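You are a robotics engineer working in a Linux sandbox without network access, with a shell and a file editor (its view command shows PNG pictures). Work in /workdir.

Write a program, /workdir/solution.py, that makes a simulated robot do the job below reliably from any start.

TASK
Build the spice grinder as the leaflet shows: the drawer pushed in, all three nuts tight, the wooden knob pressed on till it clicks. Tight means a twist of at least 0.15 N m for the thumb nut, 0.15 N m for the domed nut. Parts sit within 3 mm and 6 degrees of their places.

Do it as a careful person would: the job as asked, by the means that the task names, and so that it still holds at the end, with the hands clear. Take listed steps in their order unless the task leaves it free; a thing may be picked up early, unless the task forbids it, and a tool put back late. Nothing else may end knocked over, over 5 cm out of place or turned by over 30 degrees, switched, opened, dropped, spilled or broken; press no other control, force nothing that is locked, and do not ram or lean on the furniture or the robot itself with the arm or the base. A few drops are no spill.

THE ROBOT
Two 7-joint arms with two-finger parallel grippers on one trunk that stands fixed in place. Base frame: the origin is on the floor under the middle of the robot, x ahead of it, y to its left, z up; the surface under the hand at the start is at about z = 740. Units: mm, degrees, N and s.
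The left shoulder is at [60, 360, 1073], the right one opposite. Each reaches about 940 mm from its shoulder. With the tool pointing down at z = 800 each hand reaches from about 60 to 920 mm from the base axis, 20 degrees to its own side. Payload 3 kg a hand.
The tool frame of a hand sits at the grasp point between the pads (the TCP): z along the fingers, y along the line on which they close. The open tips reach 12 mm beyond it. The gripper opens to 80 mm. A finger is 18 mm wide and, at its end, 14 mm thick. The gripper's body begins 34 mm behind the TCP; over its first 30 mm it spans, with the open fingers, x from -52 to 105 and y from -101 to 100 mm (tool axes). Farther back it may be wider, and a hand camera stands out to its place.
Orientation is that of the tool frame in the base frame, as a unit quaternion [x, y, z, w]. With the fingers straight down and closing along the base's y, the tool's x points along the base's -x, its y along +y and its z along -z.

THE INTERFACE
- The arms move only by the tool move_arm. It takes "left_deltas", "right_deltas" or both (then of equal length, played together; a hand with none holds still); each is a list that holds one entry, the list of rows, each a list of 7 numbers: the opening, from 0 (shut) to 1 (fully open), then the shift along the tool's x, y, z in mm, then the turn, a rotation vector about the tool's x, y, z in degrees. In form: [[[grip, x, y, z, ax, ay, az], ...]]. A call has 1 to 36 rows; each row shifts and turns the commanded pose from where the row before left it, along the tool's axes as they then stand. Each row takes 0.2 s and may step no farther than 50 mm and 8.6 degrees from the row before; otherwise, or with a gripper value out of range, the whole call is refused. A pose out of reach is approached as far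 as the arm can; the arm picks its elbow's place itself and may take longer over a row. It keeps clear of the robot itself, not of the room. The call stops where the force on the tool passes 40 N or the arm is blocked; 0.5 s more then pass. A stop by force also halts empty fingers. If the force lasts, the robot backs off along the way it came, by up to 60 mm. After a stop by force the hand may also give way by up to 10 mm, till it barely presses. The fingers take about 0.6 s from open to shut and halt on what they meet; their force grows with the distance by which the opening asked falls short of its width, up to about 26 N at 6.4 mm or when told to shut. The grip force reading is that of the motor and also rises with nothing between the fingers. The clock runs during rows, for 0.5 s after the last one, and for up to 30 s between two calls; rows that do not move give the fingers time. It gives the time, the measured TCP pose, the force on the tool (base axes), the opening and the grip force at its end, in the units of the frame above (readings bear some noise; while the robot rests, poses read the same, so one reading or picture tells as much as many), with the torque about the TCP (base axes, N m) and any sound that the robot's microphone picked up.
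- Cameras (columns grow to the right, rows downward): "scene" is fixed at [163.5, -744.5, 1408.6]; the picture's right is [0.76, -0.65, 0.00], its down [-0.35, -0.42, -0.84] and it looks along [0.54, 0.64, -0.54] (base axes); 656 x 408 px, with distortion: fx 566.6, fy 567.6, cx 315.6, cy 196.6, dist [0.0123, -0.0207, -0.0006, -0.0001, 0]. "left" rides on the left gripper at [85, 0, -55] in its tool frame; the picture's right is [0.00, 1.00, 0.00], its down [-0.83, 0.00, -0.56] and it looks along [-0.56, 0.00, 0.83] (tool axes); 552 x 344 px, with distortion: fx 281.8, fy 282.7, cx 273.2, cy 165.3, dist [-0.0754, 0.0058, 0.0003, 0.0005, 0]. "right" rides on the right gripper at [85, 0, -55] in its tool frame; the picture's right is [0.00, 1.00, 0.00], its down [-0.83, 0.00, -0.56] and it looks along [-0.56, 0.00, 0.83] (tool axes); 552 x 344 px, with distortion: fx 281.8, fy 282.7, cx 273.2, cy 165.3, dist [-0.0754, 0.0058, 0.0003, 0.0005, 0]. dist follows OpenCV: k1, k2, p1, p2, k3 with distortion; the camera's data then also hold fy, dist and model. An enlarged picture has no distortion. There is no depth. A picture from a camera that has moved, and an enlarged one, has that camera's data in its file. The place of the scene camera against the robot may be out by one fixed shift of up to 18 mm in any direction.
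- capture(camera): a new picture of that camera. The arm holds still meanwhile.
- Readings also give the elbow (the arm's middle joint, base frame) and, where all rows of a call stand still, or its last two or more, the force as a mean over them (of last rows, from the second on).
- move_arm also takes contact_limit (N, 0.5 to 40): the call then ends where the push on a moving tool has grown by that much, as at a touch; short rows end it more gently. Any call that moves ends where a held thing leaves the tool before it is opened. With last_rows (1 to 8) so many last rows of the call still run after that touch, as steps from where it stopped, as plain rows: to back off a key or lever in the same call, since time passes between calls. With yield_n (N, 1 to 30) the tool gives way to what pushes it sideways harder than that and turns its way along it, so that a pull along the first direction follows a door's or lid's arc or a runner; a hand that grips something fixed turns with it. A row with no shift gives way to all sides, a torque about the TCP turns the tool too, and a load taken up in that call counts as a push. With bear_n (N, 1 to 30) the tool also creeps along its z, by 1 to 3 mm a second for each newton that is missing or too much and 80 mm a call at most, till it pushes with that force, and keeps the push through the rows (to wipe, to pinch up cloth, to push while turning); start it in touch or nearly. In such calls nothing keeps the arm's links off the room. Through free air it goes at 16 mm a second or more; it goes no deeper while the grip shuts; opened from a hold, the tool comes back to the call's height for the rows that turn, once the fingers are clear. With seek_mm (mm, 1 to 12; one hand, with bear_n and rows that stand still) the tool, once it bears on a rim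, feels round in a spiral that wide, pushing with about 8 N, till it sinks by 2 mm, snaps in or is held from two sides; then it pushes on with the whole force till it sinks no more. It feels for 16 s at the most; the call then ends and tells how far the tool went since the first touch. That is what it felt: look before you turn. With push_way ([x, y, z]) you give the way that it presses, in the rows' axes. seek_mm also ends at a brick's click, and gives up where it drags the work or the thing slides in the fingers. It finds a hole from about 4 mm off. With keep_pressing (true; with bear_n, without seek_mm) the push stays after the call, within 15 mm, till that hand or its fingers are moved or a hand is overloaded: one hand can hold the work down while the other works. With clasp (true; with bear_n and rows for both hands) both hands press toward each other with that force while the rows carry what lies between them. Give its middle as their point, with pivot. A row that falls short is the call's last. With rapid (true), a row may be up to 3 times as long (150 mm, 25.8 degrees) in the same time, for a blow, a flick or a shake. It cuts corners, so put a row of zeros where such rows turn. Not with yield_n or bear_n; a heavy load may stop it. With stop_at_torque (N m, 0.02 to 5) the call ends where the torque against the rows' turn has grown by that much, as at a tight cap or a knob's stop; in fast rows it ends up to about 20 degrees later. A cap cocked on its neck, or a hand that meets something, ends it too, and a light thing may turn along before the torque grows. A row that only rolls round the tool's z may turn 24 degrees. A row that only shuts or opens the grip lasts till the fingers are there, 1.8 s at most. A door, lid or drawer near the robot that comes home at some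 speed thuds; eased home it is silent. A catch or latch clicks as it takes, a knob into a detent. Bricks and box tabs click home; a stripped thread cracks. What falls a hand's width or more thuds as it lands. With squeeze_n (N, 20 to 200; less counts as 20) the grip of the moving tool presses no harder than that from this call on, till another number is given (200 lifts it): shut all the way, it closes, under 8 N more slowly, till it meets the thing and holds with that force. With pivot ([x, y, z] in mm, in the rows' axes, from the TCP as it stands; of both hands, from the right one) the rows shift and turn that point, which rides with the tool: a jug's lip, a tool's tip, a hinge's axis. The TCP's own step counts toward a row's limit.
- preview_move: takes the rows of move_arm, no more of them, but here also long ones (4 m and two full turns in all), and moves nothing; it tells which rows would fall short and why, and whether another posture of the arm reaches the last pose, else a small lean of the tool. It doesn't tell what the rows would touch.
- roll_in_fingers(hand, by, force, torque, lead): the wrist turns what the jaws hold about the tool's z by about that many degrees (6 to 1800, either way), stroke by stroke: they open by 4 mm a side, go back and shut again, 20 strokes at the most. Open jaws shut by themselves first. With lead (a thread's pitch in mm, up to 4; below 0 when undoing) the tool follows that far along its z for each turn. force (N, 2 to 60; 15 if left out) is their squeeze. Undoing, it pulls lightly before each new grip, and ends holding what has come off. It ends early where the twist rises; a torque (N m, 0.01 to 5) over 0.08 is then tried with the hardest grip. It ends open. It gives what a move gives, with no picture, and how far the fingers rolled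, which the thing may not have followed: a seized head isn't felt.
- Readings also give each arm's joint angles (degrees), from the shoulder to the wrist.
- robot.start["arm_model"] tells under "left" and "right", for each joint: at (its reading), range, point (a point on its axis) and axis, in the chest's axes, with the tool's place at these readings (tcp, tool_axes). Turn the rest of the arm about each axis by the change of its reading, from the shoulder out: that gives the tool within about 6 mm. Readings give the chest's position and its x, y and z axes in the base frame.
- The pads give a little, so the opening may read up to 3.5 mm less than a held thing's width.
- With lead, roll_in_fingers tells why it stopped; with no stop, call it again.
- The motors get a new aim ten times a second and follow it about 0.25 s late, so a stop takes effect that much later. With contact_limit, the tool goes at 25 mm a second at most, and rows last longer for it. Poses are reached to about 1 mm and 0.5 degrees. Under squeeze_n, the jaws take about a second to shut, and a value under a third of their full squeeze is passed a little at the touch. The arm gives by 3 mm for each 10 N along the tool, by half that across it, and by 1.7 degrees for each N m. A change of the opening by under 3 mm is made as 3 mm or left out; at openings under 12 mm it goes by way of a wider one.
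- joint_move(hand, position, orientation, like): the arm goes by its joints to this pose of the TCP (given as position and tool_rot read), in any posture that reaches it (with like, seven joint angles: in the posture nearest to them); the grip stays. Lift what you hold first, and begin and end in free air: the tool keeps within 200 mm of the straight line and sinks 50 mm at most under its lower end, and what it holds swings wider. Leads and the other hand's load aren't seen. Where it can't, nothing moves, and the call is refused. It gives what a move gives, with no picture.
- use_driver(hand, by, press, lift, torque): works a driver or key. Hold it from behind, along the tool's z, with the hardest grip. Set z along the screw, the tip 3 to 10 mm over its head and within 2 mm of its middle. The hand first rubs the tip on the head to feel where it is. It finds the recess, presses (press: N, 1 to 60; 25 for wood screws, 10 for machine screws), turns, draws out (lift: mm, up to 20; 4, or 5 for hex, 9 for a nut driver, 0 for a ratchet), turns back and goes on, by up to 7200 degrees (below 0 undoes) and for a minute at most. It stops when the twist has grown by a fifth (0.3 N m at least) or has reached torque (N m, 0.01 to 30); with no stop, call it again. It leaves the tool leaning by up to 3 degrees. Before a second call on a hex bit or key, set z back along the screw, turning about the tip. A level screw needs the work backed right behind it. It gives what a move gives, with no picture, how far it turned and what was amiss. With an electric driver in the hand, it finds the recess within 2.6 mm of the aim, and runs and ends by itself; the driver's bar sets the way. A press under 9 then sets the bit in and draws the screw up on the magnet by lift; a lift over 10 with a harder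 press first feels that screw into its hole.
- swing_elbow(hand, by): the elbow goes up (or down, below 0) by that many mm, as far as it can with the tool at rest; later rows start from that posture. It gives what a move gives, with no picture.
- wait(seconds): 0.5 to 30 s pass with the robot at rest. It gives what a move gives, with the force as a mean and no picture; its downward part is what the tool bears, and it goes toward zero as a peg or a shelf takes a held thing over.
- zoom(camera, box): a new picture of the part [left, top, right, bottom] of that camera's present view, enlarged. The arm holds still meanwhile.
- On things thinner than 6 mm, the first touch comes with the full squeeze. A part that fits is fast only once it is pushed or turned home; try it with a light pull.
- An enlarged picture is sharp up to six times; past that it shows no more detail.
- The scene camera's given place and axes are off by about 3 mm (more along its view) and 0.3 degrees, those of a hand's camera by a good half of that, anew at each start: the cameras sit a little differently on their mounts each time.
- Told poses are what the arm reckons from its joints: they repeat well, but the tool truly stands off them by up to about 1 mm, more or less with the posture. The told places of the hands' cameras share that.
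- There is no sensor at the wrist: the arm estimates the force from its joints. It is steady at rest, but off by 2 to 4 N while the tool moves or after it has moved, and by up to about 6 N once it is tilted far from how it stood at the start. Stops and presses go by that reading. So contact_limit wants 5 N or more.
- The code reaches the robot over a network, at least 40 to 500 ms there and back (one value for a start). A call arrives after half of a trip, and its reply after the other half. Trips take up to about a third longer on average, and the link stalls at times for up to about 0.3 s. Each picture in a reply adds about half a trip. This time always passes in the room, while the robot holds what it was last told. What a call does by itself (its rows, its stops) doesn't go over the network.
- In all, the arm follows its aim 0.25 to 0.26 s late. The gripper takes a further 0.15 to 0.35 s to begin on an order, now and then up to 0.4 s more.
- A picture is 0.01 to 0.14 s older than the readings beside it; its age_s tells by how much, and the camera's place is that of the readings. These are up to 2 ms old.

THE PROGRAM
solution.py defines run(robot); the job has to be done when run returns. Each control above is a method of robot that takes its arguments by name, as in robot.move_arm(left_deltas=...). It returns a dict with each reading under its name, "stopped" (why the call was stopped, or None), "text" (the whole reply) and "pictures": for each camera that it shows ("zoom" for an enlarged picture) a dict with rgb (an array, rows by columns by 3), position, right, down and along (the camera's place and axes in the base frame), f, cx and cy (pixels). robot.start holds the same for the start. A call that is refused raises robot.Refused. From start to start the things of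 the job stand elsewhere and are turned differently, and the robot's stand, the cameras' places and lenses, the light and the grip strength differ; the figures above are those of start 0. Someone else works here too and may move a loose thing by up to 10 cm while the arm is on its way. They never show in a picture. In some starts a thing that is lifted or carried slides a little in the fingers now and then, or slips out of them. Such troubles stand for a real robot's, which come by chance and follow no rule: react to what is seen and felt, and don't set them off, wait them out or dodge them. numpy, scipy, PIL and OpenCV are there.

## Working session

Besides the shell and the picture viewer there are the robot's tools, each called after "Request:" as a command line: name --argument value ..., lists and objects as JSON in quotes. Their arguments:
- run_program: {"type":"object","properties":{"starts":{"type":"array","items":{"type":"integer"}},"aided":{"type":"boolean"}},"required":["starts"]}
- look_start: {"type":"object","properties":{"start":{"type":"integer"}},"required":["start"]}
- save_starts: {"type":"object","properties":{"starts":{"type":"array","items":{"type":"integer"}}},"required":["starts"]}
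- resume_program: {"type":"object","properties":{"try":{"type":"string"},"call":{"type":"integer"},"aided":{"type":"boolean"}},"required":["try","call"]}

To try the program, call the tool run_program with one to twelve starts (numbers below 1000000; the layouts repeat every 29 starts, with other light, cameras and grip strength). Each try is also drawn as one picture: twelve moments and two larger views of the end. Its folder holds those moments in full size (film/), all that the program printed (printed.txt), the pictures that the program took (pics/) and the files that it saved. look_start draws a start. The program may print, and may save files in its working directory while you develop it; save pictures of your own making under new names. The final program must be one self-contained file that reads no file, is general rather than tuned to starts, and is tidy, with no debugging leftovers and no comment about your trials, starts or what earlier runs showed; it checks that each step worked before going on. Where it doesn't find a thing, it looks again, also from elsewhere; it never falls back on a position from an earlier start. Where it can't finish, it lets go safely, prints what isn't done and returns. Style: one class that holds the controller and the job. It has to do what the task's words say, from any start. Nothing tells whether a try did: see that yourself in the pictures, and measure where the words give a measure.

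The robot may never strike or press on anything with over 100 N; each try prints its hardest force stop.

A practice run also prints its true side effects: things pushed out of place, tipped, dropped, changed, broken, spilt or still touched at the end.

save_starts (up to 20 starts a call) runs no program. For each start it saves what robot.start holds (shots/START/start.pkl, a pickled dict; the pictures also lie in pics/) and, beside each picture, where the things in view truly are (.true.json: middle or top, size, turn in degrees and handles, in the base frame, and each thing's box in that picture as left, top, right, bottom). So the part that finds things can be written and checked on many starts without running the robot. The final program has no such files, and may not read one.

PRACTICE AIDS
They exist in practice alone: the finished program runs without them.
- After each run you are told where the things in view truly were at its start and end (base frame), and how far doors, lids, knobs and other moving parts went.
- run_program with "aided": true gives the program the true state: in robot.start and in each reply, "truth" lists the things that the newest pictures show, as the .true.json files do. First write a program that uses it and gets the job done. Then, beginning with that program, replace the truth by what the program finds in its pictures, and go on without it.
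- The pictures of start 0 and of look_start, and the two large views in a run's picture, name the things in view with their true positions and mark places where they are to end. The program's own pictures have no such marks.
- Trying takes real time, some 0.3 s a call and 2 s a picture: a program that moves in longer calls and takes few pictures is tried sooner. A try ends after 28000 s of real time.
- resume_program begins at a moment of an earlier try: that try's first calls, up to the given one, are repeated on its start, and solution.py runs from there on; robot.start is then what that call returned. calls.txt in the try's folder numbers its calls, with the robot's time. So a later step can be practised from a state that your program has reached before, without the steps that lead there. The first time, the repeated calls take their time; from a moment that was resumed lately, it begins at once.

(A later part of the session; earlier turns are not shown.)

```bash
cd /workdir; cat src/20_parts.py src/25_holds.py
```

```text
# ---------------------------------------------------------------- the parts

POST = [(3, 82), (3, 131), (2.85, 131), (2.85, 146), (2.0, 147)]
THUMB_NUT = [turned("brass", [(7.5, 0), (7.5, 4.8), (11.8, 4.8), (11.8, 14)], [bore(3.2, 0, 14)])]

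SOLIDS = {
    "case": [
        block("black", 74, 66, (2, 14)),
        block("dark wood", 62, 58, (14, 72),
              [block(None, 42.3, (-58, 46), (14, 56.5)), bore(21.3, 70, 72)]),
        block("dark wood", 72, 62, (72, 82), [bore(21.3, 72, 82)]),
        turned("steel", POST, frame=shift(60)),
        turned("steel", POST, frame=shift(-60)),
    ],
    "drawer": [
        block("pale wood", 41.5, (-36, 62), (0, 39), [block(None, 36.5, (-36, 57), (4, 39))]),
        block("dark wood", 45, (-44, -36), (0, 45)),
        turned("brass", [(4, 44), (4, 53), (8.7, 53), (8.7, 60), (6, 63.5)],
               frame=shift(z=22) @ turn(x=90)),
    ],
    "ring": [
        turned("black", [(20.3, 0), (20.3, 11), (25.9, 11), (25.9, 21.4), (25.3, 22)],
               [turned(None, [(13, 0), (13, 11), (17.7, 22)])]),
    ],
    "shaft": [
        turned("steel", [(12.5, 0), (12.5, 11.5), (5.88, 31.5), (5.88, 80), (4.8, 80), (4.8, 88),
                         (2.85, 89), (2.85, 102), (2.0, 103)]),
    ],
    "hopper": [
        turned("copper", [(31, 0), (31, 11), (48, 42)],
               [turned(None, [(27, 0), (27, 11), (44.5, 42)])]),
    ],
    "bridge": [
        block("black", 70, 14, (0, 8), [bore(9.5, 0, 8), bore(3.5, 0, 8, 60), bore(3.5, 0, 8, -60)]),
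    ],
    "first thumb nut": THUMB_NUT,
    "second thumb nut": THUMB_NUT,
    "bushing": [turned("grey", [(9, 0), (9, 6), (13, 6), (13, 15)], [bore(6.2, 0, 15)])],
    "collar": [
        turned("grey", [(19.9, 0), (19.9, 8.2), (19.4, 9)], [turned(None, [(6.2, 0), (6.2, 8), (7.2, 9)])]),
    ],
    "crank": [
        block("red", 11, 11, (0, 10), [block(None, 4.25, 4.25, (0, 10))]),
        block("red", (11, 99), 7.5, (0, 8)),
        turned("steel", [(4.2, 8), (4.2, 24), (3.2, 25)], frame=shift(90)),
    ],
    "domed nut": [turned("black", [(8, 0), (8, 4.5), (13, 4.5), (13, 14), (10.3, 17.3), (4, 18.8)])],
    "knob": [turned("pale wood", [(11, 0), (11, 15.8), (15, 22.5), (15, 30.8), (9.1, 37)])],
    "rest": [
        block("pale wood", (31, 42), 52, (0, 10)),
        block("pale wood", (-42, -31), 52, (0, 10)),
        block("pale wood", 31, 7, (0, 4)),
    ],
    "leaflet": [block("paper", 210, (0, 2), (0, 305), frame=shift(y=-96) @ turn(x=-30))],
}


def finger_solids(gap):
    fingers = []
    for frame in (shift(y=gap / 2), turn(z=180) @ shift(y=gap / 2)):
        fingers += [block(None, 9, (0, 14), (-9, 12), frame=frame),
                    block(None, 10, (0, 20), (-18, -9), frame=frame),
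                    block(None, 11, (0, 27), (-34, -18), frame=frame)]
    return fingers


PALM = [
    block(None, 19, 101, (-55, -34)),
    block(None, 30, 101, (-103, -55)),
    block(None, (-52, -26), 20, (-83, -47)),
    block(None, (70, 110), 15, (-88, -49)),
    block(None, (30, 72), 10, (-105, -62)),
    block(None, 22, (0, 95), (-150, -103)),
    turned(None, [(50, -270), (50, -103)]),
]

# The outline of an open finger's pad, as the hand's camera sees it.
PAD_OUTLINE = np.array([
    [(8.2, 54.0, 10.5), (8.2, 39.9, 10.0)], [(8.2, 49.8, 9.7), (8.2, 49.9, -4.3)],
    [(8.2, 55.0, 9.8), (8.2, 55.1, -4.4)], [(7.2, 48.9, -4.9), (-8.8, 48.9, -4.8)],
    [(-9.8, 48.8, -4.8), (-9.8, 41.2, -4.6)], [(-9.8, 40.7, -3.7), (-9.8, 40.7, 1.6)]])
OPEN_PADS = [wire(np.vstack([PAD_OUTLINE, PAD_OUTLINE * (1, -1, 1)]))]
# In the case's frame: where each part belongs, and the height at which its underside
# first meets what it goes on.
SEATS = {
    "drawer": (shift(0, -22.3, 14.5), None),
    "ring": (shift(z=70.5), 82),
    "shaft": (shift(z=70), 93),
    "hopper": (shift(z=82), 93),
    "bridge": (shift(z=124), 147),
    "first thumb nut": (shift(60, 0, 132), 147),
    "second thumb nut": (shift(-60, 0, 132), 147),
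    "bushing": (shift(z=126), 173),
    "collar": (shift(z=141), 173),
    "crank": (shift(z=150), 173),
    "domed nut": (shift(z=160), 173),
    "knob": (shift(90, 0, 158), 175),
}
# The parts that go on another part than the case, and the point on it to aim for.
GUIDES = {
    "bushing": ("shaft", (0, 0, 90)), "collar": ("shaft", (0, 0, 90)),
    "crank": ("shaft", (0, 0, 90)), "domed nut": ("shaft", (0, 0, 100)),
    "knob": ("crank", (90, 0, 25)),
}

# Round parts: the height of the grasp point on the axis, the width there, and the
# height of the middle of the band that is gripped.
ROUND_HOLDS = {
    "ring": (25.5, 51.5, 16.5), "shaft": (75, 11, 55), "first thumb nut": (15, 23, 9.4),
    "second thumb nut": (15, 23, 9.4), "bushing": (20, 25.5, 10.5), "collar": (14, 39, 4.5),
    "domed nut": (15, 24.5, 9.2), "knob": (29, 29, 26.5),
}
# The tilts at which round parts come to rest on the table, the usual one first.
TILTS = {
    "ring": (0, 63, 90, 180), "shaft": (0, 84), "hopper": (0, 68, 180),
    "first thumb nut": (0, 48, 90, 180), "second thumb nut": (0, 48, 90, 180),
    "bushing": (0, 56, 90, 180), "collar": (0, 90), "domed nut": (0, 42, 90, 168),
    "knob": (80, 0, 133, 180),
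}


def is_tipped(pose):
    return tilt_of(pose) > 30


def is_round(name):
    return name in TILTS


def basic_holds(name, tipped):
    """Grasps in a part's frame, as (tool pose, width, whether it serves for fitting)."""
    around, both_ways = range(0, 360, 15), (0, 180)
    if name in ROUND_HOLDS:
        height, width, band = ROUND_HOLDS[name]
        return [(shift(z=band if tipped else height) @ turn(z=a) @ DOWN, width, True) for a in around]
    if name == "hopper":
        return [(turn(z=a) @ shift(0, 43.5, 36.5) @ turn(x=-29.5) @ turn(z=b) @ DOWN, 3.6, True)
                for a in around for b in both_ways]
    if name == "case":
        return [(shift(0, y, 83.3) @ turn(z=a) @ DOWN, 42.8, True)
                for y in (-40.7, 40.7) for a in both_ways]
    if name == "drawer":
        sides = [(shift(x, y, 36) @ turn(z=a) @ DOWN, 5, (y, a) == (-22, 90))
                 for x in (-39, 39) for y in (-22, 40) for a in (90, -90)]
        ends = [(shift(0, y, z) @ turn(z=a) @ DOWN, width, False)
                for y, z, width in ((-40, 46, 8), (59.5, 36, 5)) for a in both_ways]
        return sides + ends
    if name == "bridge":
        return [(shift(x, 0, 14.3) @ turn(z=a) @ DOWN, 27.5, abs(x) == 29)
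                for x in (-29, 29, 0, -52, 52) for a in both_ways]
    arm = [(shift(x, 0, 13.7) @ turn(z=a) @ DOWN, 15 if x else 22, x == 0)
           for x in (0, 24, 46, 68) for a in both_ways]
    return arm + [(shift(90, 0, 25) @ turn(z=a) @ DOWN, 8.4, False) for a in around[::2]]


def holds(name, pose, for_fitting):
    """The ways to take a part as it lies. Leaning ones reach farther, and stand it up."""
    lie = turn(z=-yaw_of(pose)) @ shift(*-pose[:2, 3]) @ pose if tilt_of(pose) > 3 else on_table(0, 0)
    return holds_as_it_lies(name, tuple(lie.round(4).flat), for_fitting)


@functools.cache
def holds_as_it_lies(name, lie, for_fitting):
    pose, tips = np.reshape(lie, (4, 4)), finger_solids(0)
    tipped = is_tipped(pose)
    pitches = (0,) if for_fitting else range(-50, 51, 10)
    limit = 0 if for_fitting or is_round(name) else 24 if name == "case" else 12
    sink, widening = (0.4, 0.17) if name == "case" else (-0.25, 0.0)
    banded = tipped and name in ROUND_HOLDS
    if banded:
        pitches = () if for_fitting else range(-180, 180, 10)
    found = []
    for (basic, width, fits), pitch, roll in itertools.product(
            basic_holds(name, tipped), pitches, range(-limit, limit + 1, 6)):
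        grasp, width = basic @ turn(y=pitch) @ shift(z=-4 * banded), width + widening * abs(roll)
        opening, (_, slant, descent, _) = min(80, width + (9 if name == "case" else 17)), (pose @ grasp)[2]
        if for_fitting and (tipped or not fits) or tipped and descent > -0.6 or banded and abs(slant) > 0.13:
            continue
        upright, leaning = lowest(tips, [pose @ basic, pose @ grasp])
        grasp = inv(pose) @ raised(pose @ grasp, max(0, (1.8 if tipped else upright) - leaning))
        taken = raised(grasp, -sink * abs(roll)) @ turn(x=roll)
        if min(clearances(PALM, [taken], cloud(name)) - 3,
               clearances(finger_solids(opening), [taken], cloud(name))) > 0:
            lean = tilt_of(pose @ grasp @ DOWN) if banded else abs(pitch)
            found.append(dict(grasp=grasp, taken=taken, width=width, opening=opening,
                              cost=lean / 5 + abs(roll) + 4 * (not fits)))
    return found


def resting(name, tilt):
    """The pose of a part that lies at the origin, tipped over by tilt."""
    return shift(z=-carry(turn(y=tilt), cloud(name))[:, 2].min() if tilt else 0) @ turn(y=tilt)


def grounded(name, pose):
    """A measured pose made level, and set on the table, where it nearly is so."""
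    pose = levelled(pose) if tilt_of(pose) < 3 else pose
    bottom = carry(pose, cloud(name))[:, 2].min() if tilt_of(pose) > 1 else pose[2, 3]
    return raised(pose, TABLE_Z - bottom) if bottom < TABLE_Z + 3.5 else pose


def lies(name):
    """The ways in which a thing may lie at the origin, the usual first, each with its turns."""
    if name == "leaflet":
        return [(np.eye(4), range(-114, -65, 3))]
    if is_round(name):
        return [(resting(name, tilt), range(0, 360 if tilt % 180 else 1, 20)) for tilt in TILTS[name]]
    heights = (10, 0) if name == "bridge" else (0,)
    return [(shift(z=z), range(0, 180 if name in ("bridge", "rest") else 360, 8)) for z in heights]


def centred(name, pose, place):
    """A part's pose shifted so that its middle is over a place."""
    points = carry(pose, cloud(name))[:, :2]
    return shift(*place[:2] - (points.min(axis=0) + points.max(axis=0)) / 2) @ pose


@functools.cache
def cloud(name):
    """Points all over a part, to keep clear of."""
    spacing = {"leaflet": 10, "case": 6, "drawer": 5}.get(name, 3.5)
    return np.vstack([surface_points(solid, spacing) for solid in SOLIDS[name]])
```

```bash
cd /workdir; cat src/10_geometry.py src/30_edges.py; cat devhooks.py e1.py dv.py vv.py vf.py lg.sh sm.sh
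```

```text
"""Build the spice grinder of the leaflet with two arms and their hand cameras.

Every part is a few blocks and turned shapes. The same models serve to find a
part by its colours, to measure its pose by its edges, and to keep the hands
clear of it. Poses are 4 x 4 matrices; lengths are in mm, angles in degrees.
"""

import contextlib
import functools
import itertools
import re

import cv2
import numpy as np
from numpy.linalg import inv, norm
from scipy import ndimage
from scipy.spatial import cKDTree
from scipy.spatial.transform import Rotation

TABLE_Z = 740.0
UP = np.array([0.0, 0.0, 1.0])
HANDS = ("left", "right")
ROUNDING = 0.28  # how far inside its corner a box's rounded edge shows


# ---------------------------------------------------------------- poses

def shift(x=0.0, y=0.0, z=0.0):
    pose = np.eye(4)
    pose[:3, 3] = x, y, z
    return pose


def turn(x=0.0, y=0.0, z=0.0):
    """The pose turned by a rotation vector."""
    pose = np.eye(4)
    pose[:3, :3] = Rotation.from_rotvec([x, y, z], degrees=True).as_matrix()
    return pose


def carry(pose, points):
    return np.asarray(points, float) @ pose[:3, :3].T + pose[:3, 3]


def rotation_of(pose):
    return Rotation.from_matrix(pose[:3, :3]).as_rotvec(degrees=True)


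def yaw_of(pose):
    return np.degrees(np.arctan2(pose[1, 0] - pose[0, 1], pose[0, 0] + pose[1, 1]))


def tilt_of(pose):
    return np.degrees(np.arccos(np.clip(pose[2, 2], -1, 1)))


def wrap(angle):
    return (angle + 180.0) % 360.0 - 180.0


def on_table(x, y, yaw=0.0):
    return shift(x, y, TABLE_Z) @ turn(z=yaw)


def levelled(pose):
    return shift(*pose[:3, 3]) @ turn(z=yaw_of(pose))


def raised(pose, height):
    return shift(z=height) @ pose


DOWN = turn(y=180)


# ---------------------------------------------------------------- solids

def block(colour, x, y, z, holes=(), frame=np.eye(4)):
    """A box; each extent is a (low, high) pair or a half width."""
    low, high = np.array([(-e, e) if np.isscalar(e) else e for e in (x, y, z)], float).T
    if colour:
        low, high = low + (ROUNDING, ROUNDING, 0), high - ROUNDING
    return dict(colour=colour, frame=frame, low=low, high=high, profile=None, holes=holes)


def turned(colour, profile, holes=(), frame=np.eye(4)):
    """A body of revolution about z, from (radius, height) pairs."""
    profile = np.array(profile, float)
    radius = profile[:, 0].max()
    solid = block(None, radius, radius, (profile[0, 1], profile[-1, 1]), holes, frame)
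    return dict(solid, colour=colour, profile=profile)


def wire(lines):
    """Straight edges with no body between them."""
    lines = np.array(lines, float)
    return dict(block(None, 0, 0, 0), lines=lines)


def bore(radius, low, high, x=0.0):
    return turned(None, [(radius, low), (radius, high)], frame=shift(x))


def inside(solid, points, depth):
    """Which points, given in the solid's own frame, lie deeper than depth in it."""
    within = np.all((points > solid["low"] + depth) & (points < solid["high"] - depth), axis=-1)
    if solid["profile"] is not None:
        radius, height = solid["profile"].T
        limit = np.interp(points[..., 2], height, radius) - depth
        within &= np.hypot(points[..., 0], points[..., 1]) < limit
    for hole in solid["holes"]:
        within &= ~inside(hole, carry(inv(hole["frame"]), points), -depth)
    return within


def placed(solids, pose):
    return [dict(solid, frame=pose @ solid["frame"]) for solid in solids]


def hidden(points, eye, solids):
    """Which points cannot be seen from the eye."""
    blocked = np.zeros(len(points), bool)
    for solid in solids:
        back = inv(solid["frame"])
        start = carry(back, points)
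        ray = carry(back, eye) - start + 1e-9
        first, second = (solid["low"] - start) / ray, (solid["high"] - start) / ray
        enter = np.maximum(np.minimum(first, second).max(axis=1), 0)
        leave = np.minimum(np.maximum(first, second).min(axis=1), 1)
        hit = np.flatnonzero((leave > enter) & ~blocked)
        along = enter[hit, None] + (leave - enter)[hit, None] * np.linspace(0.01, 0.99, 36)
        samples = start[hit, None] + along[..., None] * ray[hit, None]
        blocked[hit] = inside(solid, samples, 0.15).any(axis=1)
    return blocked


def line_points(start, end, spacing):
    count = max(1, round(norm(end - start) / spacing))
    points = start + np.outer((np.arange(count) + 0.5) / count, end - start)
    return points, np.tile((end - start) / norm(end - start), (count, 1))


def circle_points(radius, height, spacing):
    angle = np.linspace(0, 2 * np.pi, max(8, round(2 * np.pi * radius / spacing)), endpoint=False)
    cos, sin = np.cos(angle), np.sin(angle)
    return np.c_[radius * cos, radius * sin, height + 0 * cos], np.c_[-sin, cos, 0 * cos]


def solid_edges(solid, eye, spacing):
    """Lines that may show from the eye, as (points, tangents, is a sharp corner)."""
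    lines = []
    if "lines" in solid:
        lines = [(*line_points(a, b, spacing), True) for a, b in solid["lines"]]
    elif solid["profile"] is None:
        corners = np.array(list(itertools.product(*zip(solid["low"], solid["high"]))))
        for a, b in itertools.combinations(corners, 2):
            if np.count_nonzero(a != b) == 1:
                lines.append((*line_points(a, b, spacing), True))
    else:
        profile = solid["profile"]
        steps = np.diff(profile, axis=0)
        slopes = np.degrees(np.r_[0, np.arctan2(steps[:, 1], steps[:, 0]), np.pi])
        for (radius, height), bend in zip(profile, np.abs(np.diff(slopes))):
            lines.append((*circle_points(radius, height, spacing), bend > 40))
        ex, ey, ez = carry(inv(solid["frame"]), eye)
        for (r, z), (dr, dz) in zip(profile, steps):
            cosine = (r + dr / dz * (ez - z)) / np.hypot(ex, ey) if dz else 2.0
            for side in (-1, 1) if abs(cosine) < 1 else ():
                angle = np.arctan2(ey, ex) + side * np.arccos(cosine)
                out = np.array([np.cos(angle), np.sin(angle), 0.0])
                ends = r * out + z * UP, (r + dr) * out + (z + dz) * UP
                lines.append((*line_points(*ends, spacing), True))
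    frame = solid["frame"]
    lines = [(carry(frame, p), t @ frame[:3, :3].T, sharp) for p, t, sharp in lines]
    for hole in placed(solid["holes"], frame):
        lines += solid_edges(hole, eye, spacing)
    return lines


def surface_points(solid, spacing):
    """Points all over a solid, in the frame that it is placed in."""
    if solid["profile"] is None:
        axes = [np.linspace(a, b, int((b - a) / spacing) + 2)
                for a, b in zip(solid["low"], solid["high"])]
        points = np.stack(np.meshgrid(*axes), axis=-1).reshape(-1, 3)
        points = points[np.any((points == solid["low"]) | (points == solid["high"]), axis=1)]
    else:
        outline = np.vstack([[0, solid["low"][2]], solid["profile"], [0, solid["high"][2]]])
        rings = [np.linspace(a, b, int(norm(b - a) / spacing) + 1, endpoint=False)
                 for a, b in zip(outline, outline[1:])]
        points = np.vstack([circle_points(r, z, spacing)[0] for r, z in np.vstack(rings)])
    points = np.vstack([points] + [surface_points(hole, spacing) for hole in solid["holes"]])
    nudges = np.array(list(itertools.product((-0.4, 0.4), repeat=3)))
    return carry(solid["frame"], points[inside(solid, points + nudges[:, None], 0.0).any(axis=0)])


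def distance_to(solid, points):
    """Distance of points, in the solid's own frame, to the box or cylinder round it."""
    x, y, z = np.maximum(solid["low"] - points, points - solid["high"]).T
    if solid["profile"] is not None:
        x, y = np.hypot(*points.T[:2]) - solid["high"][0], z
        z = np.full_like(y, -np.inf)
    outside = np.sqrt(sum(np.maximum(gap, 0) ** 2 for gap in (x, y, z)))
    return outside + np.minimum(np.maximum(x, np.maximum(y, z)), 0)


def corners_of(solids):
    return np.vstack([carry(s["frame"], list(itertools.product(*zip(s["low"], s["high"]))))
                      for s in solids])

# ---------------------------------------------------------------- measuring by edges

def project(view, points):
    """Pixels of points in a view, and whether each lies in the picture."""
    x, y, depth = np.moveaxis(carry(inv(view["camera"]), points), -1, 0)
    x, y = x / np.maximum(depth, 1.0), y / np.maximum(depth, 1.0)
    k1, k2, p1, p2, k3 = view["dist"]
    square = np.minimum(x * x + y * y, 2.0)
    gain = 1 + square * (k1 + square * (k2 + square * k3))
    u = view["cx"] + view["fx"] * (x * gain + 2 * p1 * x * y + p2 * (square + 2 * x * x))
    v = view["cy"] + view["fy"] * (y * gain + 2 * p2 * x * y + p1 * (square + 2 * y * y))
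    height, width = view["rgb"].shape[:2]
    shown = (depth > 1) & (u > 2) & (u < width - 3) & (v > 2) & (v < height - 3)
    return np.stack([u, v], axis=-1), shown


def sample(image, pixels):
    return cv2.remap(image, pixels.astype(np.float32), None, cv2.INTER_LINEAR,
                     borderMode=cv2.BORDER_REPLICATE)


def visible_edges(solids, view, others):
    """Points, tangents and weights of the edges of placed solids that a view shows."""
    eye = view["camera"][:3, 3]
    size = max(np.max(solid["high"] - solid["low"]) for solid in solids)
    lines = [line for solid in solids for line in solid_edges(solid, eye, 0.6 + size / 50)]
    points, tangents = (np.vstack([line[k] for line in lines]) for k in (0, 1))
    sharp = np.concatenate([np.full(len(line[0]), line[2]) for line in lines])
    beyond = points + 0.8 * (points - eye) / norm(points - eye, axis=1)[:, None]
    crease = np.any([inside(s, carry(inv(s["frame"]), beyond), 0.02) for s in solids], axis=0)
    keep = project(view, points)[1] & (sharp | ~crease)
    keep[keep] = ~hidden(points[keep], eye, solids + others + view["hands"])
    return points[keep], tangents[keep], np.where(crease, 0.4, 1.0)[keep]


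def edge_evidence(view, points, tangents, reach):
    """Contrast across each model edge, at offsets of up to reach mm to both sides.

    Returns the offsets, the contrast there, and each edge's sideways direction.
    """
    pixels = project(view, points)[0]
    along = project(view, points + 0.1 * tangents)[0] - pixels
    along /= norm(along, axis=1)[:, None] + 1e-9
    across = along[:, ::-1] * (1, -1)
    moves = np.stack([project(view, points + 0.1 * axis)[0] - pixels for axis in np.eye(3)], 1)
    sideways = np.einsum("nij,nj->ni", moves, across) / 0.1
    scale = norm(sideways, axis=1)
    blur = max(0.7, np.median(scale) * reach / 14)
    image = cv2.GaussianBlur(view["rgb"].astype(np.float32), (0, 0), blur)
    offsets = np.linspace(-reach, reach, 41)
    line = pixels[:, None] + across[:, None] * (scale[:, None] * offsets)[..., None]
    sides = [sum(sample(image, line + (side * across + k * along)[:, None] * blur)
                 for k in (-2, 0, 2)) / 3 for side in (-1, 1)]
    contrast = norm(sides[1] - sides[0], axis=-1) / (norm(sides[0] + sides[1], axis=-1) + 120)
    return offsets, contrast, sideways / scale[:, None]


def contrast_peaks(offsets, contrast):
    """Place and strength (0 to 1) of every local peak; strength 0 elsewhere."""
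    before, peak, after = contrast[:, :-2], contrast[:, 1:-1], contrast[:, 2:]
    is_peak = (peak > before) & (peak >= after)
    nudge = 0.5 * (before - after) / np.minimum(before - 2 * peak + after, -1e-9)
    place = offsets[1:-1] + np.clip(nudge, -1, 1) * (offsets[1] - offsets[0])
    return place, is_peak * peak ** 2 / (peak ** 2 + 0.022 ** 2)


def solve_edges(place, strength, weight, jacobian, spread, drift, width, search):
    """The small move that lays the most model edges on peaks, within a prior spread."""
    step = np.zeros(6)
    if search:
        grid = np.arange(-24, 25) * width / 4
        score = (strength[:, None] * np.exp(-0.5 * ((grid[:, None] - place[:, None]) / width) ** 2))
        score = score.max(axis=2) * weight[:, None]
        draws = np.random.default_rng(0).normal(size=(600, 6)) * spread
        for shrink in (1.0, 0.4, 0.15):
            trials = np.vstack([step, step + draws * shrink])
            cells = np.clip(np.rint(jacobian @ trials.T * 4 / width) + 24, 0, 48).astype(int)
            total = np.take_along_axis(score, cells, axis=1).sum(axis=0) / weight.sum()
            step = trials[np.argmax(total - 0.004 * (((trials + drift) / spread) ** 2).sum(axis=1))]
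    for _ in range(8):
        error = place - (jacobian @ step)[:, None]
        belief = strength * np.exp(-0.5 * (error / width) ** 2)
        belief *= (weight / (belief.sum(axis=1) + 0.25))[:, None] * 30 / weight.sum() / width ** 2
        normal = jacobian.T @ (belief.sum(axis=1)[:, None] * jacobian) + np.diag(spread ** -2.0)
        pull = jacobian.T @ (belief * error).sum(axis=1) - (step + drift) / spread ** 2
        step = step + np.linalg.solve(normal, pull)
    error = place - (jacobian @ step)[:, None]
    return step, (strength * np.exp(-0.5 * (error / width) ** 2)).max(axis=1)


def fit_pose(solids, pose, views, others, spread, reach, axes=np.eye(4)):
    """Refine a pose by the edges in the views; returns it with the share of edges found.

    spread holds the likely shifts and turns along the given axes, and reach is how
    far an edge may be from where the pose puts it.
    """
    spread, axes, drift = np.array(spread, float), axes[:3, :3], np.zeros(6)
    middle = np.mean([carry(s["frame"], (s["low"] + s["high"]) / 2) for s in solids], axis=0)
    distance = min(norm(view["camera"][:3, 3] - pose[:3, 3]) / view["fx"] for view in views)
    finest = max(1.2, 3.6 * distance)
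    for stage, span in enumerate(np.geomspace(max(reach, finest), finest, 3)):
        centre, found = carry(pose, middle), []
        for view in views:
            points, tangents, weight = visible_edges(placed(solids, pose), view, others)
            if len(points):
                offsets, contrast, sideways = edge_evidence(view, points, tangents, span)
                levers = np.radians(np.cross(points - centre, sideways))
                found.append((*contrast_peaks(offsets, contrast), weight,
                              np.hstack([sideways @ axes, levers @ axes])))
        if sum(len(entry[0]) for entry in found) < 25:
            return pose, 0.0
        place, strength, weight, jacobian = (np.concatenate(column) for column in zip(*found))
        step, support = solve_edges(place, strength, weight, jacobian, spread, drift,
                                    span / 6, search=stage == 0)
        drift += step
        pose = shift(*(centre + axes @ step[:3])) @ turn(*(axes @ step[3:])) @ shift(*-centre) @ pose
    return pose, float(np.average(support, weights=weight ** 3))

import pickle, time, os, traceback, glob
np.set_printoptions(precision=2, suppress=True, linewidth=200)
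LOG = open('log.txt', 'w', buffering=1)
VIEWS = []
def log(*a): LOG.write(" ".join(map(str, a)) + "\n")
_print = print
def print(*a): _print(*a); log('!!', *a)
def show(P): return 'None' if P is None else f"{P[:3,3].round(2)} y{yaw_of(P):.2f} t{tilt_of(P):.2f}"
_fit = fit_pose; LAST = {}
def fit_pose(*a, **k):
    P, q = _fit(*a, **k); (q > LAST.get('q', -1)) and LAST.update(q=q, P=P); return P, q
_share = colour_share
def colour_share(*a):
    c = _share(*a); LAST['c'] = c; return c
TRUE = {'spice grinder case':'case','grinder drawer':'drawer','grinding ring':'ring','cone shaft':'shaft','copper hopper':'hopper','iron bridge':'bridge','white bushing':'bushing','notched collar':'collar','red crank':'crank','domed nut':'domed nut','wooden knob':'knob','thumb nut':'thumb nut'}
class Dev(GrinderBuilder):
    n = 0; truth = {}; nv = 0; t0 = time.time()
    def call(self, control, **kw):
        r = super().call(control, **kw); self.n += 1
        seen = {}
        if self.trace is not None:
            h = 'left' if 'left_deltas' in kw else 'right'; self.trace.append(f"{r[h+'_finger_gap']}/{r[h+'_wrist_torque'][2]}")
        for t in r.get('truth') or []: seen.setdefault(TRUE.get(t['name']), []).append(t)
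        self.truth.update(seen)
        extra = ' | '.join(l[:200] for l in r['text'].split('\n') if not l.startswith(('left_','right_','chest','clock','left joints','right joints','stops so','stopped')))
        if control not in ('capture', 'zoom'):
            hs = [kw['hand']] if 'hand' in kw else [h for h in HANDS if h + '_deltas' in kw]; h = (hs + ["left"])[0]
            opts = {k: v for k, v in kw.items() if not k.endswith('deltas') and k not in ('hand', 'push_way')}
            if r['stopped'] or extra or opts or VERBOSE:
                log(f"   #{self.n} {r['clock']:.0f}s {h[0]} {opts} p{r[h+'_position']} F{r[h+'_wrist_force']} gap {r[h+'_finger_gap']} {(r['stopped'] or '')[:90]} {extra}")
        return r
    def look(self, hand, around=None):
        v = super().look(hand, around); self.nv += 1; v['n'] = self.n
        pickle.dump(dict({k: x for k, x in v.items() if k != 'rgb'}, png=cv2.imencode('.png', v['rgb'][..., ::-1])[1], poses={n: self.pose_of(n) for n in self.names()}, truth=dict(self.truth), load=self.load, fitted=dict(self.fitted)), open(f'v{self.n:04}.pkl', 'wb'))
        return v
    def measure(self, name, views, *a, **k):
        LAST.clear(); P0 = self.pose_of(name); P = super().measure(name, views, *a, **k)
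        if views:
            Q = LAST['P']; T = self.truth.get('thumb nut' if 'thumb' in name else name); s = ''
            if T:
                size = max(x['high'][2] for x in SOLIDS[name][:2] if x['frame'][2,2] > .9) if name not in ('case', 'crank') else 147 if name == 'case' else 25
                c = carry(Q, (44 * (name == 'crank'), 0, size / 2)); t = min(T, key=lambda t: norm(c - t['centre']))
                s = f"true-err {c - t['centre']} yaw {t['yaw']} tilt {t['tilt']}"
            d = inv(views[0]['tool'])[:3, :3]
            log(f"  see #{views[-1]['n']} {name}: {'OK' if P is not None else 'FAIL'} q{LAST['q']:.2f} c{LAST['c']:.2f} {show(Q)} moved(tool) {d @ (Q - P0)[:3, 3]} {d @ rotation_of(Q @ inv(P0))} {s}")
        return P
    def settle(self, hand, pose):
        n = self.n; super().settle(hand, pose); e = inv(pose) @ self.tool(hand)
        if self.n - n > 4 or VERBOSE: log(f"  settle {self.n - n} calls err {e[:3,3]} {rotation_of(e)}")
    def pick(self, name, hand, way):
        P = self.loose[name] @ way['taken']; h, lean = heading_and_lean(P)
        log(f" pick {name} {hand} at {P[:3,3].round(0)} heading {h:.0f} lean {lean.round(0)}"); super().pick(name, hand, way); log(f"  gap {self.gap(hand)}")
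    def put_down(self, goal): log(f" put down {show(goal)}"); super().put_down(goal)
    def slide_case(self, goal): log(f" slide {show(goal)}"); super().slide_case(goal)
    def survey(self):
        v = super().survey(); log(' survey', {n[:6]: (*P[:2, 3].round().tolist(), round(yaw_of(P))) for n, P in self.loose.items()}); return v
    def sighted(self, hand, name):
        ok = super().sighted(hand, name); log(f"  sighted {name} {ok} {show(self.fitted[name])}"); return ok
    def wring(self, hand):
        self.trace = []; ok = super().wring(hand); log('  wring', ok, *self.trace); self.trace = None; return ok
    trace = None
    def recover(self):
        self.mark('RECOVER'); super().recover(); self.mark('RECOVERED')
    def attempt(self, label, step):
        self.mark(label); return super().attempt(label, step)
    STATE = ('opening', 'camera_fix', 'table_colour', 'loose', 'fitted', 'load', 'arms', 'n', 'lens', 'reading', 'clicked')
    def mark(self, label):
        log(f"== {label} (call {self.n}, {self.reading['clock']:.0f} s, real {time.time() - self.t0:.0f})")
        pickle.dump({k: getattr(self, k, None) for k in self.STATE} | dict(reading={k: v for k, v in self.reading.items() if k not in ('pictures', 'truth')}), open(f'state{self.n:04}.pkl', 'wb'))
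    def devrun(self, first=None, last=None, retry=True):
        go = first is None
        for label, step in self.steps():
            go = go or label == first
            if go:
                try:
                    if retry:
                        if not self.attempt(label, step): return self.audit()
                    else: self.mark(label); step()
                except Exception: log(traceback.format_exc()[-900:]); print('FAILED', label); return
                if label == last: break
        if last is None: self.clear_hands(); self.stand_by(*HANDS)
        self.mark('end'); self.audit()
    def audit(self):
        T = self.call('capture', camera='scene').get('truth') or []
        C = [t for t in T if t['name'] == 'spice grinder case']
        if not C: return
        case = on_table(*C[0]['centre'][:2], C[0]['yaw']); out = []
        for t in T:
            n = TRUE.get(t['name'])
            if n and n != 'case':
                c = carry(inv(case), t['centre']); k = n if n != 'thumb nut' else 'first thumb nut' if c[0] > 0 else 'second thumb nut'
                e = c - carry(SEATS[k][0], (44 * (n == 'crank'), 0, t['size'][2] / 2))
                out.append(f"{n[:5]} {e.round(1).tolist()} t{t['tilt']}" + (f" y{wrap(t['yaw'] - C[0]['yaw']):.0f}" if n in ('crank', 'drawer') else ''))
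        log('AUDIT', '; '.join(out))
VERBOSE = False
def resumed(robot, tr, n):
    b = Dev(robot); b.__dict__.update(pickle.load(open(f'/workdir/runs/{tr}/state{n:04}.pkl', 'rb')), reading=dict(b.reading)); return b
def run(robot):
    Dev(robot).devrun()
def run(robot):
    b=resumed(robot,'035_start6',13); h='left'; b.opening[h]=0
    def tr():
        T=b.call('capture',camera='scene')['truth']; t=[t for t in T if t['name']=='spice grinder case'][0]; return t
    t=tr(); C=on_table(*t['centre'][:2],t['yaw']); g=inv(C)@b.tool(h)
    path=[raised(p,2)@g for p in table_path(C,on_table(560,60,-120),6,2.5)]
    for k in range(0,len(path),3):
        ok=b.follow(h,path[k:k+3]); r=dict(b.reading); t=tr()
        log(k,ok,r[h+'_wrist_force'],r[h+'_wrist_torque'],r[h+'_finger_gap'],'want',show(b.tool(h)@inv(g)),'is',t['centre'],t['yaw'],t['tilt'])
import json,glob,os,sys,time,pickle
sys.path.insert(0,'/workdir')
import build
_t=build.text()
if open('/workdir/core.py').read()!=_t: open('/workdir/core.py','w').write(_t)
from core import *
from PIL import Image
np.set_printoptions(precision=2,suppress=True,linewidth=160)
def loadview(path,gap=80):
    d=json.load(open(path[:-4]+'.json'))
    cam=np.eye(4); M=np.array([d['right'],d['down'],d['along']]).T; u,_,vt=np.linalg.svd(M); cam[:3,:3]=u@vt; cam[:3,3]=d['position']
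    v=dict(rgb=np.array(Image.open(path).convert('RGB')),camera=cam,fx=d['f'],fy=d.get('fy',d['f']),cx=d['cx'],cy=d['cy'],dist=d.get('dist',[0]*5),path=path)
    v['tool']=cam@inv(MOUNT); v['hands']=placed(finger_solids(gap),v['tool'])
    return v
MOUNT=np.eye(4); MOUNT[:3,:3]=np.array([[0,1,0],[-0.827,0,-0.5623],[-0.5623,0,0.827]]).T; MOUNT[:3,3]=85,0,-55
NAMES={'spice grinder case':'case','grinder drawer':'drawer','grinding ring':'ring','cone shaft':'shaft','copper hopper':'hopper','iron bridge':'bridge','white bushing':'bushing','notched collar':'collar','red crank':'crank','domed nut':'domed nut','wooden knob':'knob','grinder parts rest':'rest','leaflet':'leaflet'}
def truepose(t):
    tl=t['tilt']; c=t['centre']
    if t['name']=='red crank' and tl: R=turn(z=t['yaw'])@turn(y=tl)
    elif t['name']=='wooden knob' and tl>45: R=turn(z=t['yaw']-180)@turn(y=tl)
    else: R=turn(z=t['yaw'])
    P=shift(*c)@R@shift(z=-t['size'][2]/2)
    if tl==0 and t['foot_top_z'][0] in (740,750): P[2,3]=t['foot_top_z'][0]
    return P@shift(-44) if t['name']=='red crank' else P
def truth(start):
    f=glob.glob(f'/workdir/runs/01[23]_start{start}/truth.json')[0]; T=json.load(open(f)); out={}
    for n,l in T.items():
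        if n=='thumb nut':
            for k,t in zip(('first','second'),l): out[k+' thumb nut']=truepose(t)
        else: out[NAMES[n]]=truepose(l[0])
    return out
def survey(start):
    d=glob.glob(f'/workdir/runs/01[23]_start{start}')[0]
    return [loadview(f) for f in sorted(glob.glob(d+'/pics/*.png')) if '/000_' not in f]
def draw(view,solids,others=(),scale=2,img=None,col=(255,0,255)):
    if img is None: img=cv2.resize(view['rgb'],None,fx=scale,fy=scale,interpolation=cv2.INTER_CUBIC)
    p,t,w=visible_edges(solids,view,list(others))
    for (u,v),k in zip(project(view,p)[0],w):
        cv2.circle(img,(int(round(((u+.5)*scale-.5)*4)),int(round(((v+.5)*scale-.5)*4))),4,col if k==1 else (0,255,255),-1,shift=2)
    return img
def sheet(imgs,out='/workdir/m1.png',cols=3):
    h=max(i.shape[0] for i in imgs); w=max(i.shape[1] for i in imgs); rows=(len(imgs)+cols-1)//cols
    M=np.zeros((h*rows,w*cols,3),np.uint8)
    for k,i in enumerate(imgs): M[k//cols*h:k//cols*h+i.shape[0],k%cols*w:k%cols*w+i.shape[1]]=i
    Image.fromarray(M).save(out)
def show(P): return f"{P[:3,3].round(2)} yaw {yaw_of(P):.2f} tilt {tilt_of(P):.2f}"
def calibrated(start):
    V=survey(start)
    for h in (0,1):
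        P,q=fit_pose(OPEN_PADS,np.eye(4),[dict(v,camera=MOUNT,hands=[]) for v in V[h::2]],[],(3,3,3,.01,.01,.01),9)
        for v in V[h::2]: v['camera']=v['tool']@inv(P)@MOUNT; v['hand']=HANDS[h]
    return V
def ready(start):
    V=calibrated(start)
    for h in (0,1):
        t=table_colour(V[h::2])
        for v in V[h::2]: v['table']=t
    return V
def offline(run,n,start=1):
    st=pickle.load(open(f'/workdir/shots/{start}/start.pkl','rb'))
    class R: pass
    r=R(); r.start=st
    b=GrinderBuilder(r); b.__dict__.update(pickle.load(open(glob.glob(f'/workdir/runs/{run}*/state{n:04}.pkl')[0],'rb'))); return b
# usage: vv.py run n1 n2 ... [names=a,b] : draws the saved views with the believed poses
from dv import *
def lv(run,n):
    v=pickle.load(open(glob.glob(f'/workdir/runs/{run}*/v{int(n):04}.pkl')[0],'rb')); v['rgb']=cv2.imdecode(v['png'],1)[...,::-1].copy(); return v
if __name__=='__main__':
    run=sys.argv[1]; ns=[a for a in sys.argv[2:] if '=' not in a]; o=dict(a.split('=') for a in sys.argv[2:] if '=' in a)
    imgs=[]
    for n in ns:
        v=lv(run,n); sc=float(o.get('w',640))/v['rgb'].shape[1]
        img=cv2.resize(v['rgb'],None,fx=sc,fy=sc,interpolation=cv2.INTER_CUBIC)
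        if 'gain' in o: img=np.clip((img/255.)**(1/float(o['gain']))*255,0,255).astype(np.uint8)
        for name,P in v['poses'].items():
            if o.get('names','all')=='all' or name in o['names'].split(','):
                others=[s for m,Q in v['poses'].items() if m!=name for s in placed(SOLIDS[m],Q)]
                draw(v,placed(SOLIDS[name],P),others,sc,img)
        cv2.putText(img,str(n),(4,16),0,.6,(255,255,0),2); imgs.append(img)
    sheet(imgs,cols=int(o.get('cols',2)))
# usage: vf.py run n:name[:spread] ... : fits a part in saved views (from the believed pose) and draws it
from dv import *
from vv import lv
run=sys.argv[1]; imgs=[]; o=dict(a.split('=') for a in sys.argv[2:] if '=' in a)
for a in [a for a in sys.argv[2:] if '=' not in a]:
    n,name,*sp=a.split(':'); v=lv(run,n); P=v['poses'][name]
    others=[s for m,Q in v['poses'].items() if m!=name for s in placed(SOLIDS[m],Q)]
    sp=[float(x) for x in sp[0].split(',')] if sp else (2,2,.5,.3,.3,1)
    Q,q=fit_pose(SOLIDS[name],P,[v],others,sp,5)
    print(n,name,show(Q),round(q,2),(Q-P)[:3,3],[t['centre'] for t in v['truth'].get('thumb nut' if 'thumb' in name else name,[])])
    sc=float(o.get('w',640))/v['rgb'].shape[1]
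    img=cv2.resize(v['rgb'],None,fx=sc,fy=sc,interpolation=cv2.INTER_CUBIC)
    img=np.clip((img/255.)**(1/float(o.get('gain',1.4)))*255,0,255).astype(np.uint8)
    draw(v,placed(SOLIDS[name],Q),others,sc,img); cv2.putText(img,str(n),(4,16),0,.6,(255,255,0),2); imgs.append(img)
sheet(imgs,cols=int(o.get('cols',2)))
# usage: lg.sh run 'from label'
sed -n "/== $2/,\$p" runs/$1*/log.txt | grep -v "see #[0-9]* case: OK" | sed 's/moved(tool)/mv/; s/true-err/err/; s/stopped in row/stop row/; s/the force on the tool changed by as much as was asked.*/contact/; s/  */ /g' | cut -c1-${3:-170}
for d in runs/$1*; do echo -n "$d: "; grep "^==\|^!!" $d/log.txt | grep -v RECOVER | sed 's/== //; s/ (call /@/; s/, [0-9]* s, real [0-9]*)//' | cut -c1-120 | tr '\n' ';'; grep "^==" $d/log.txt | tail -1; done
```

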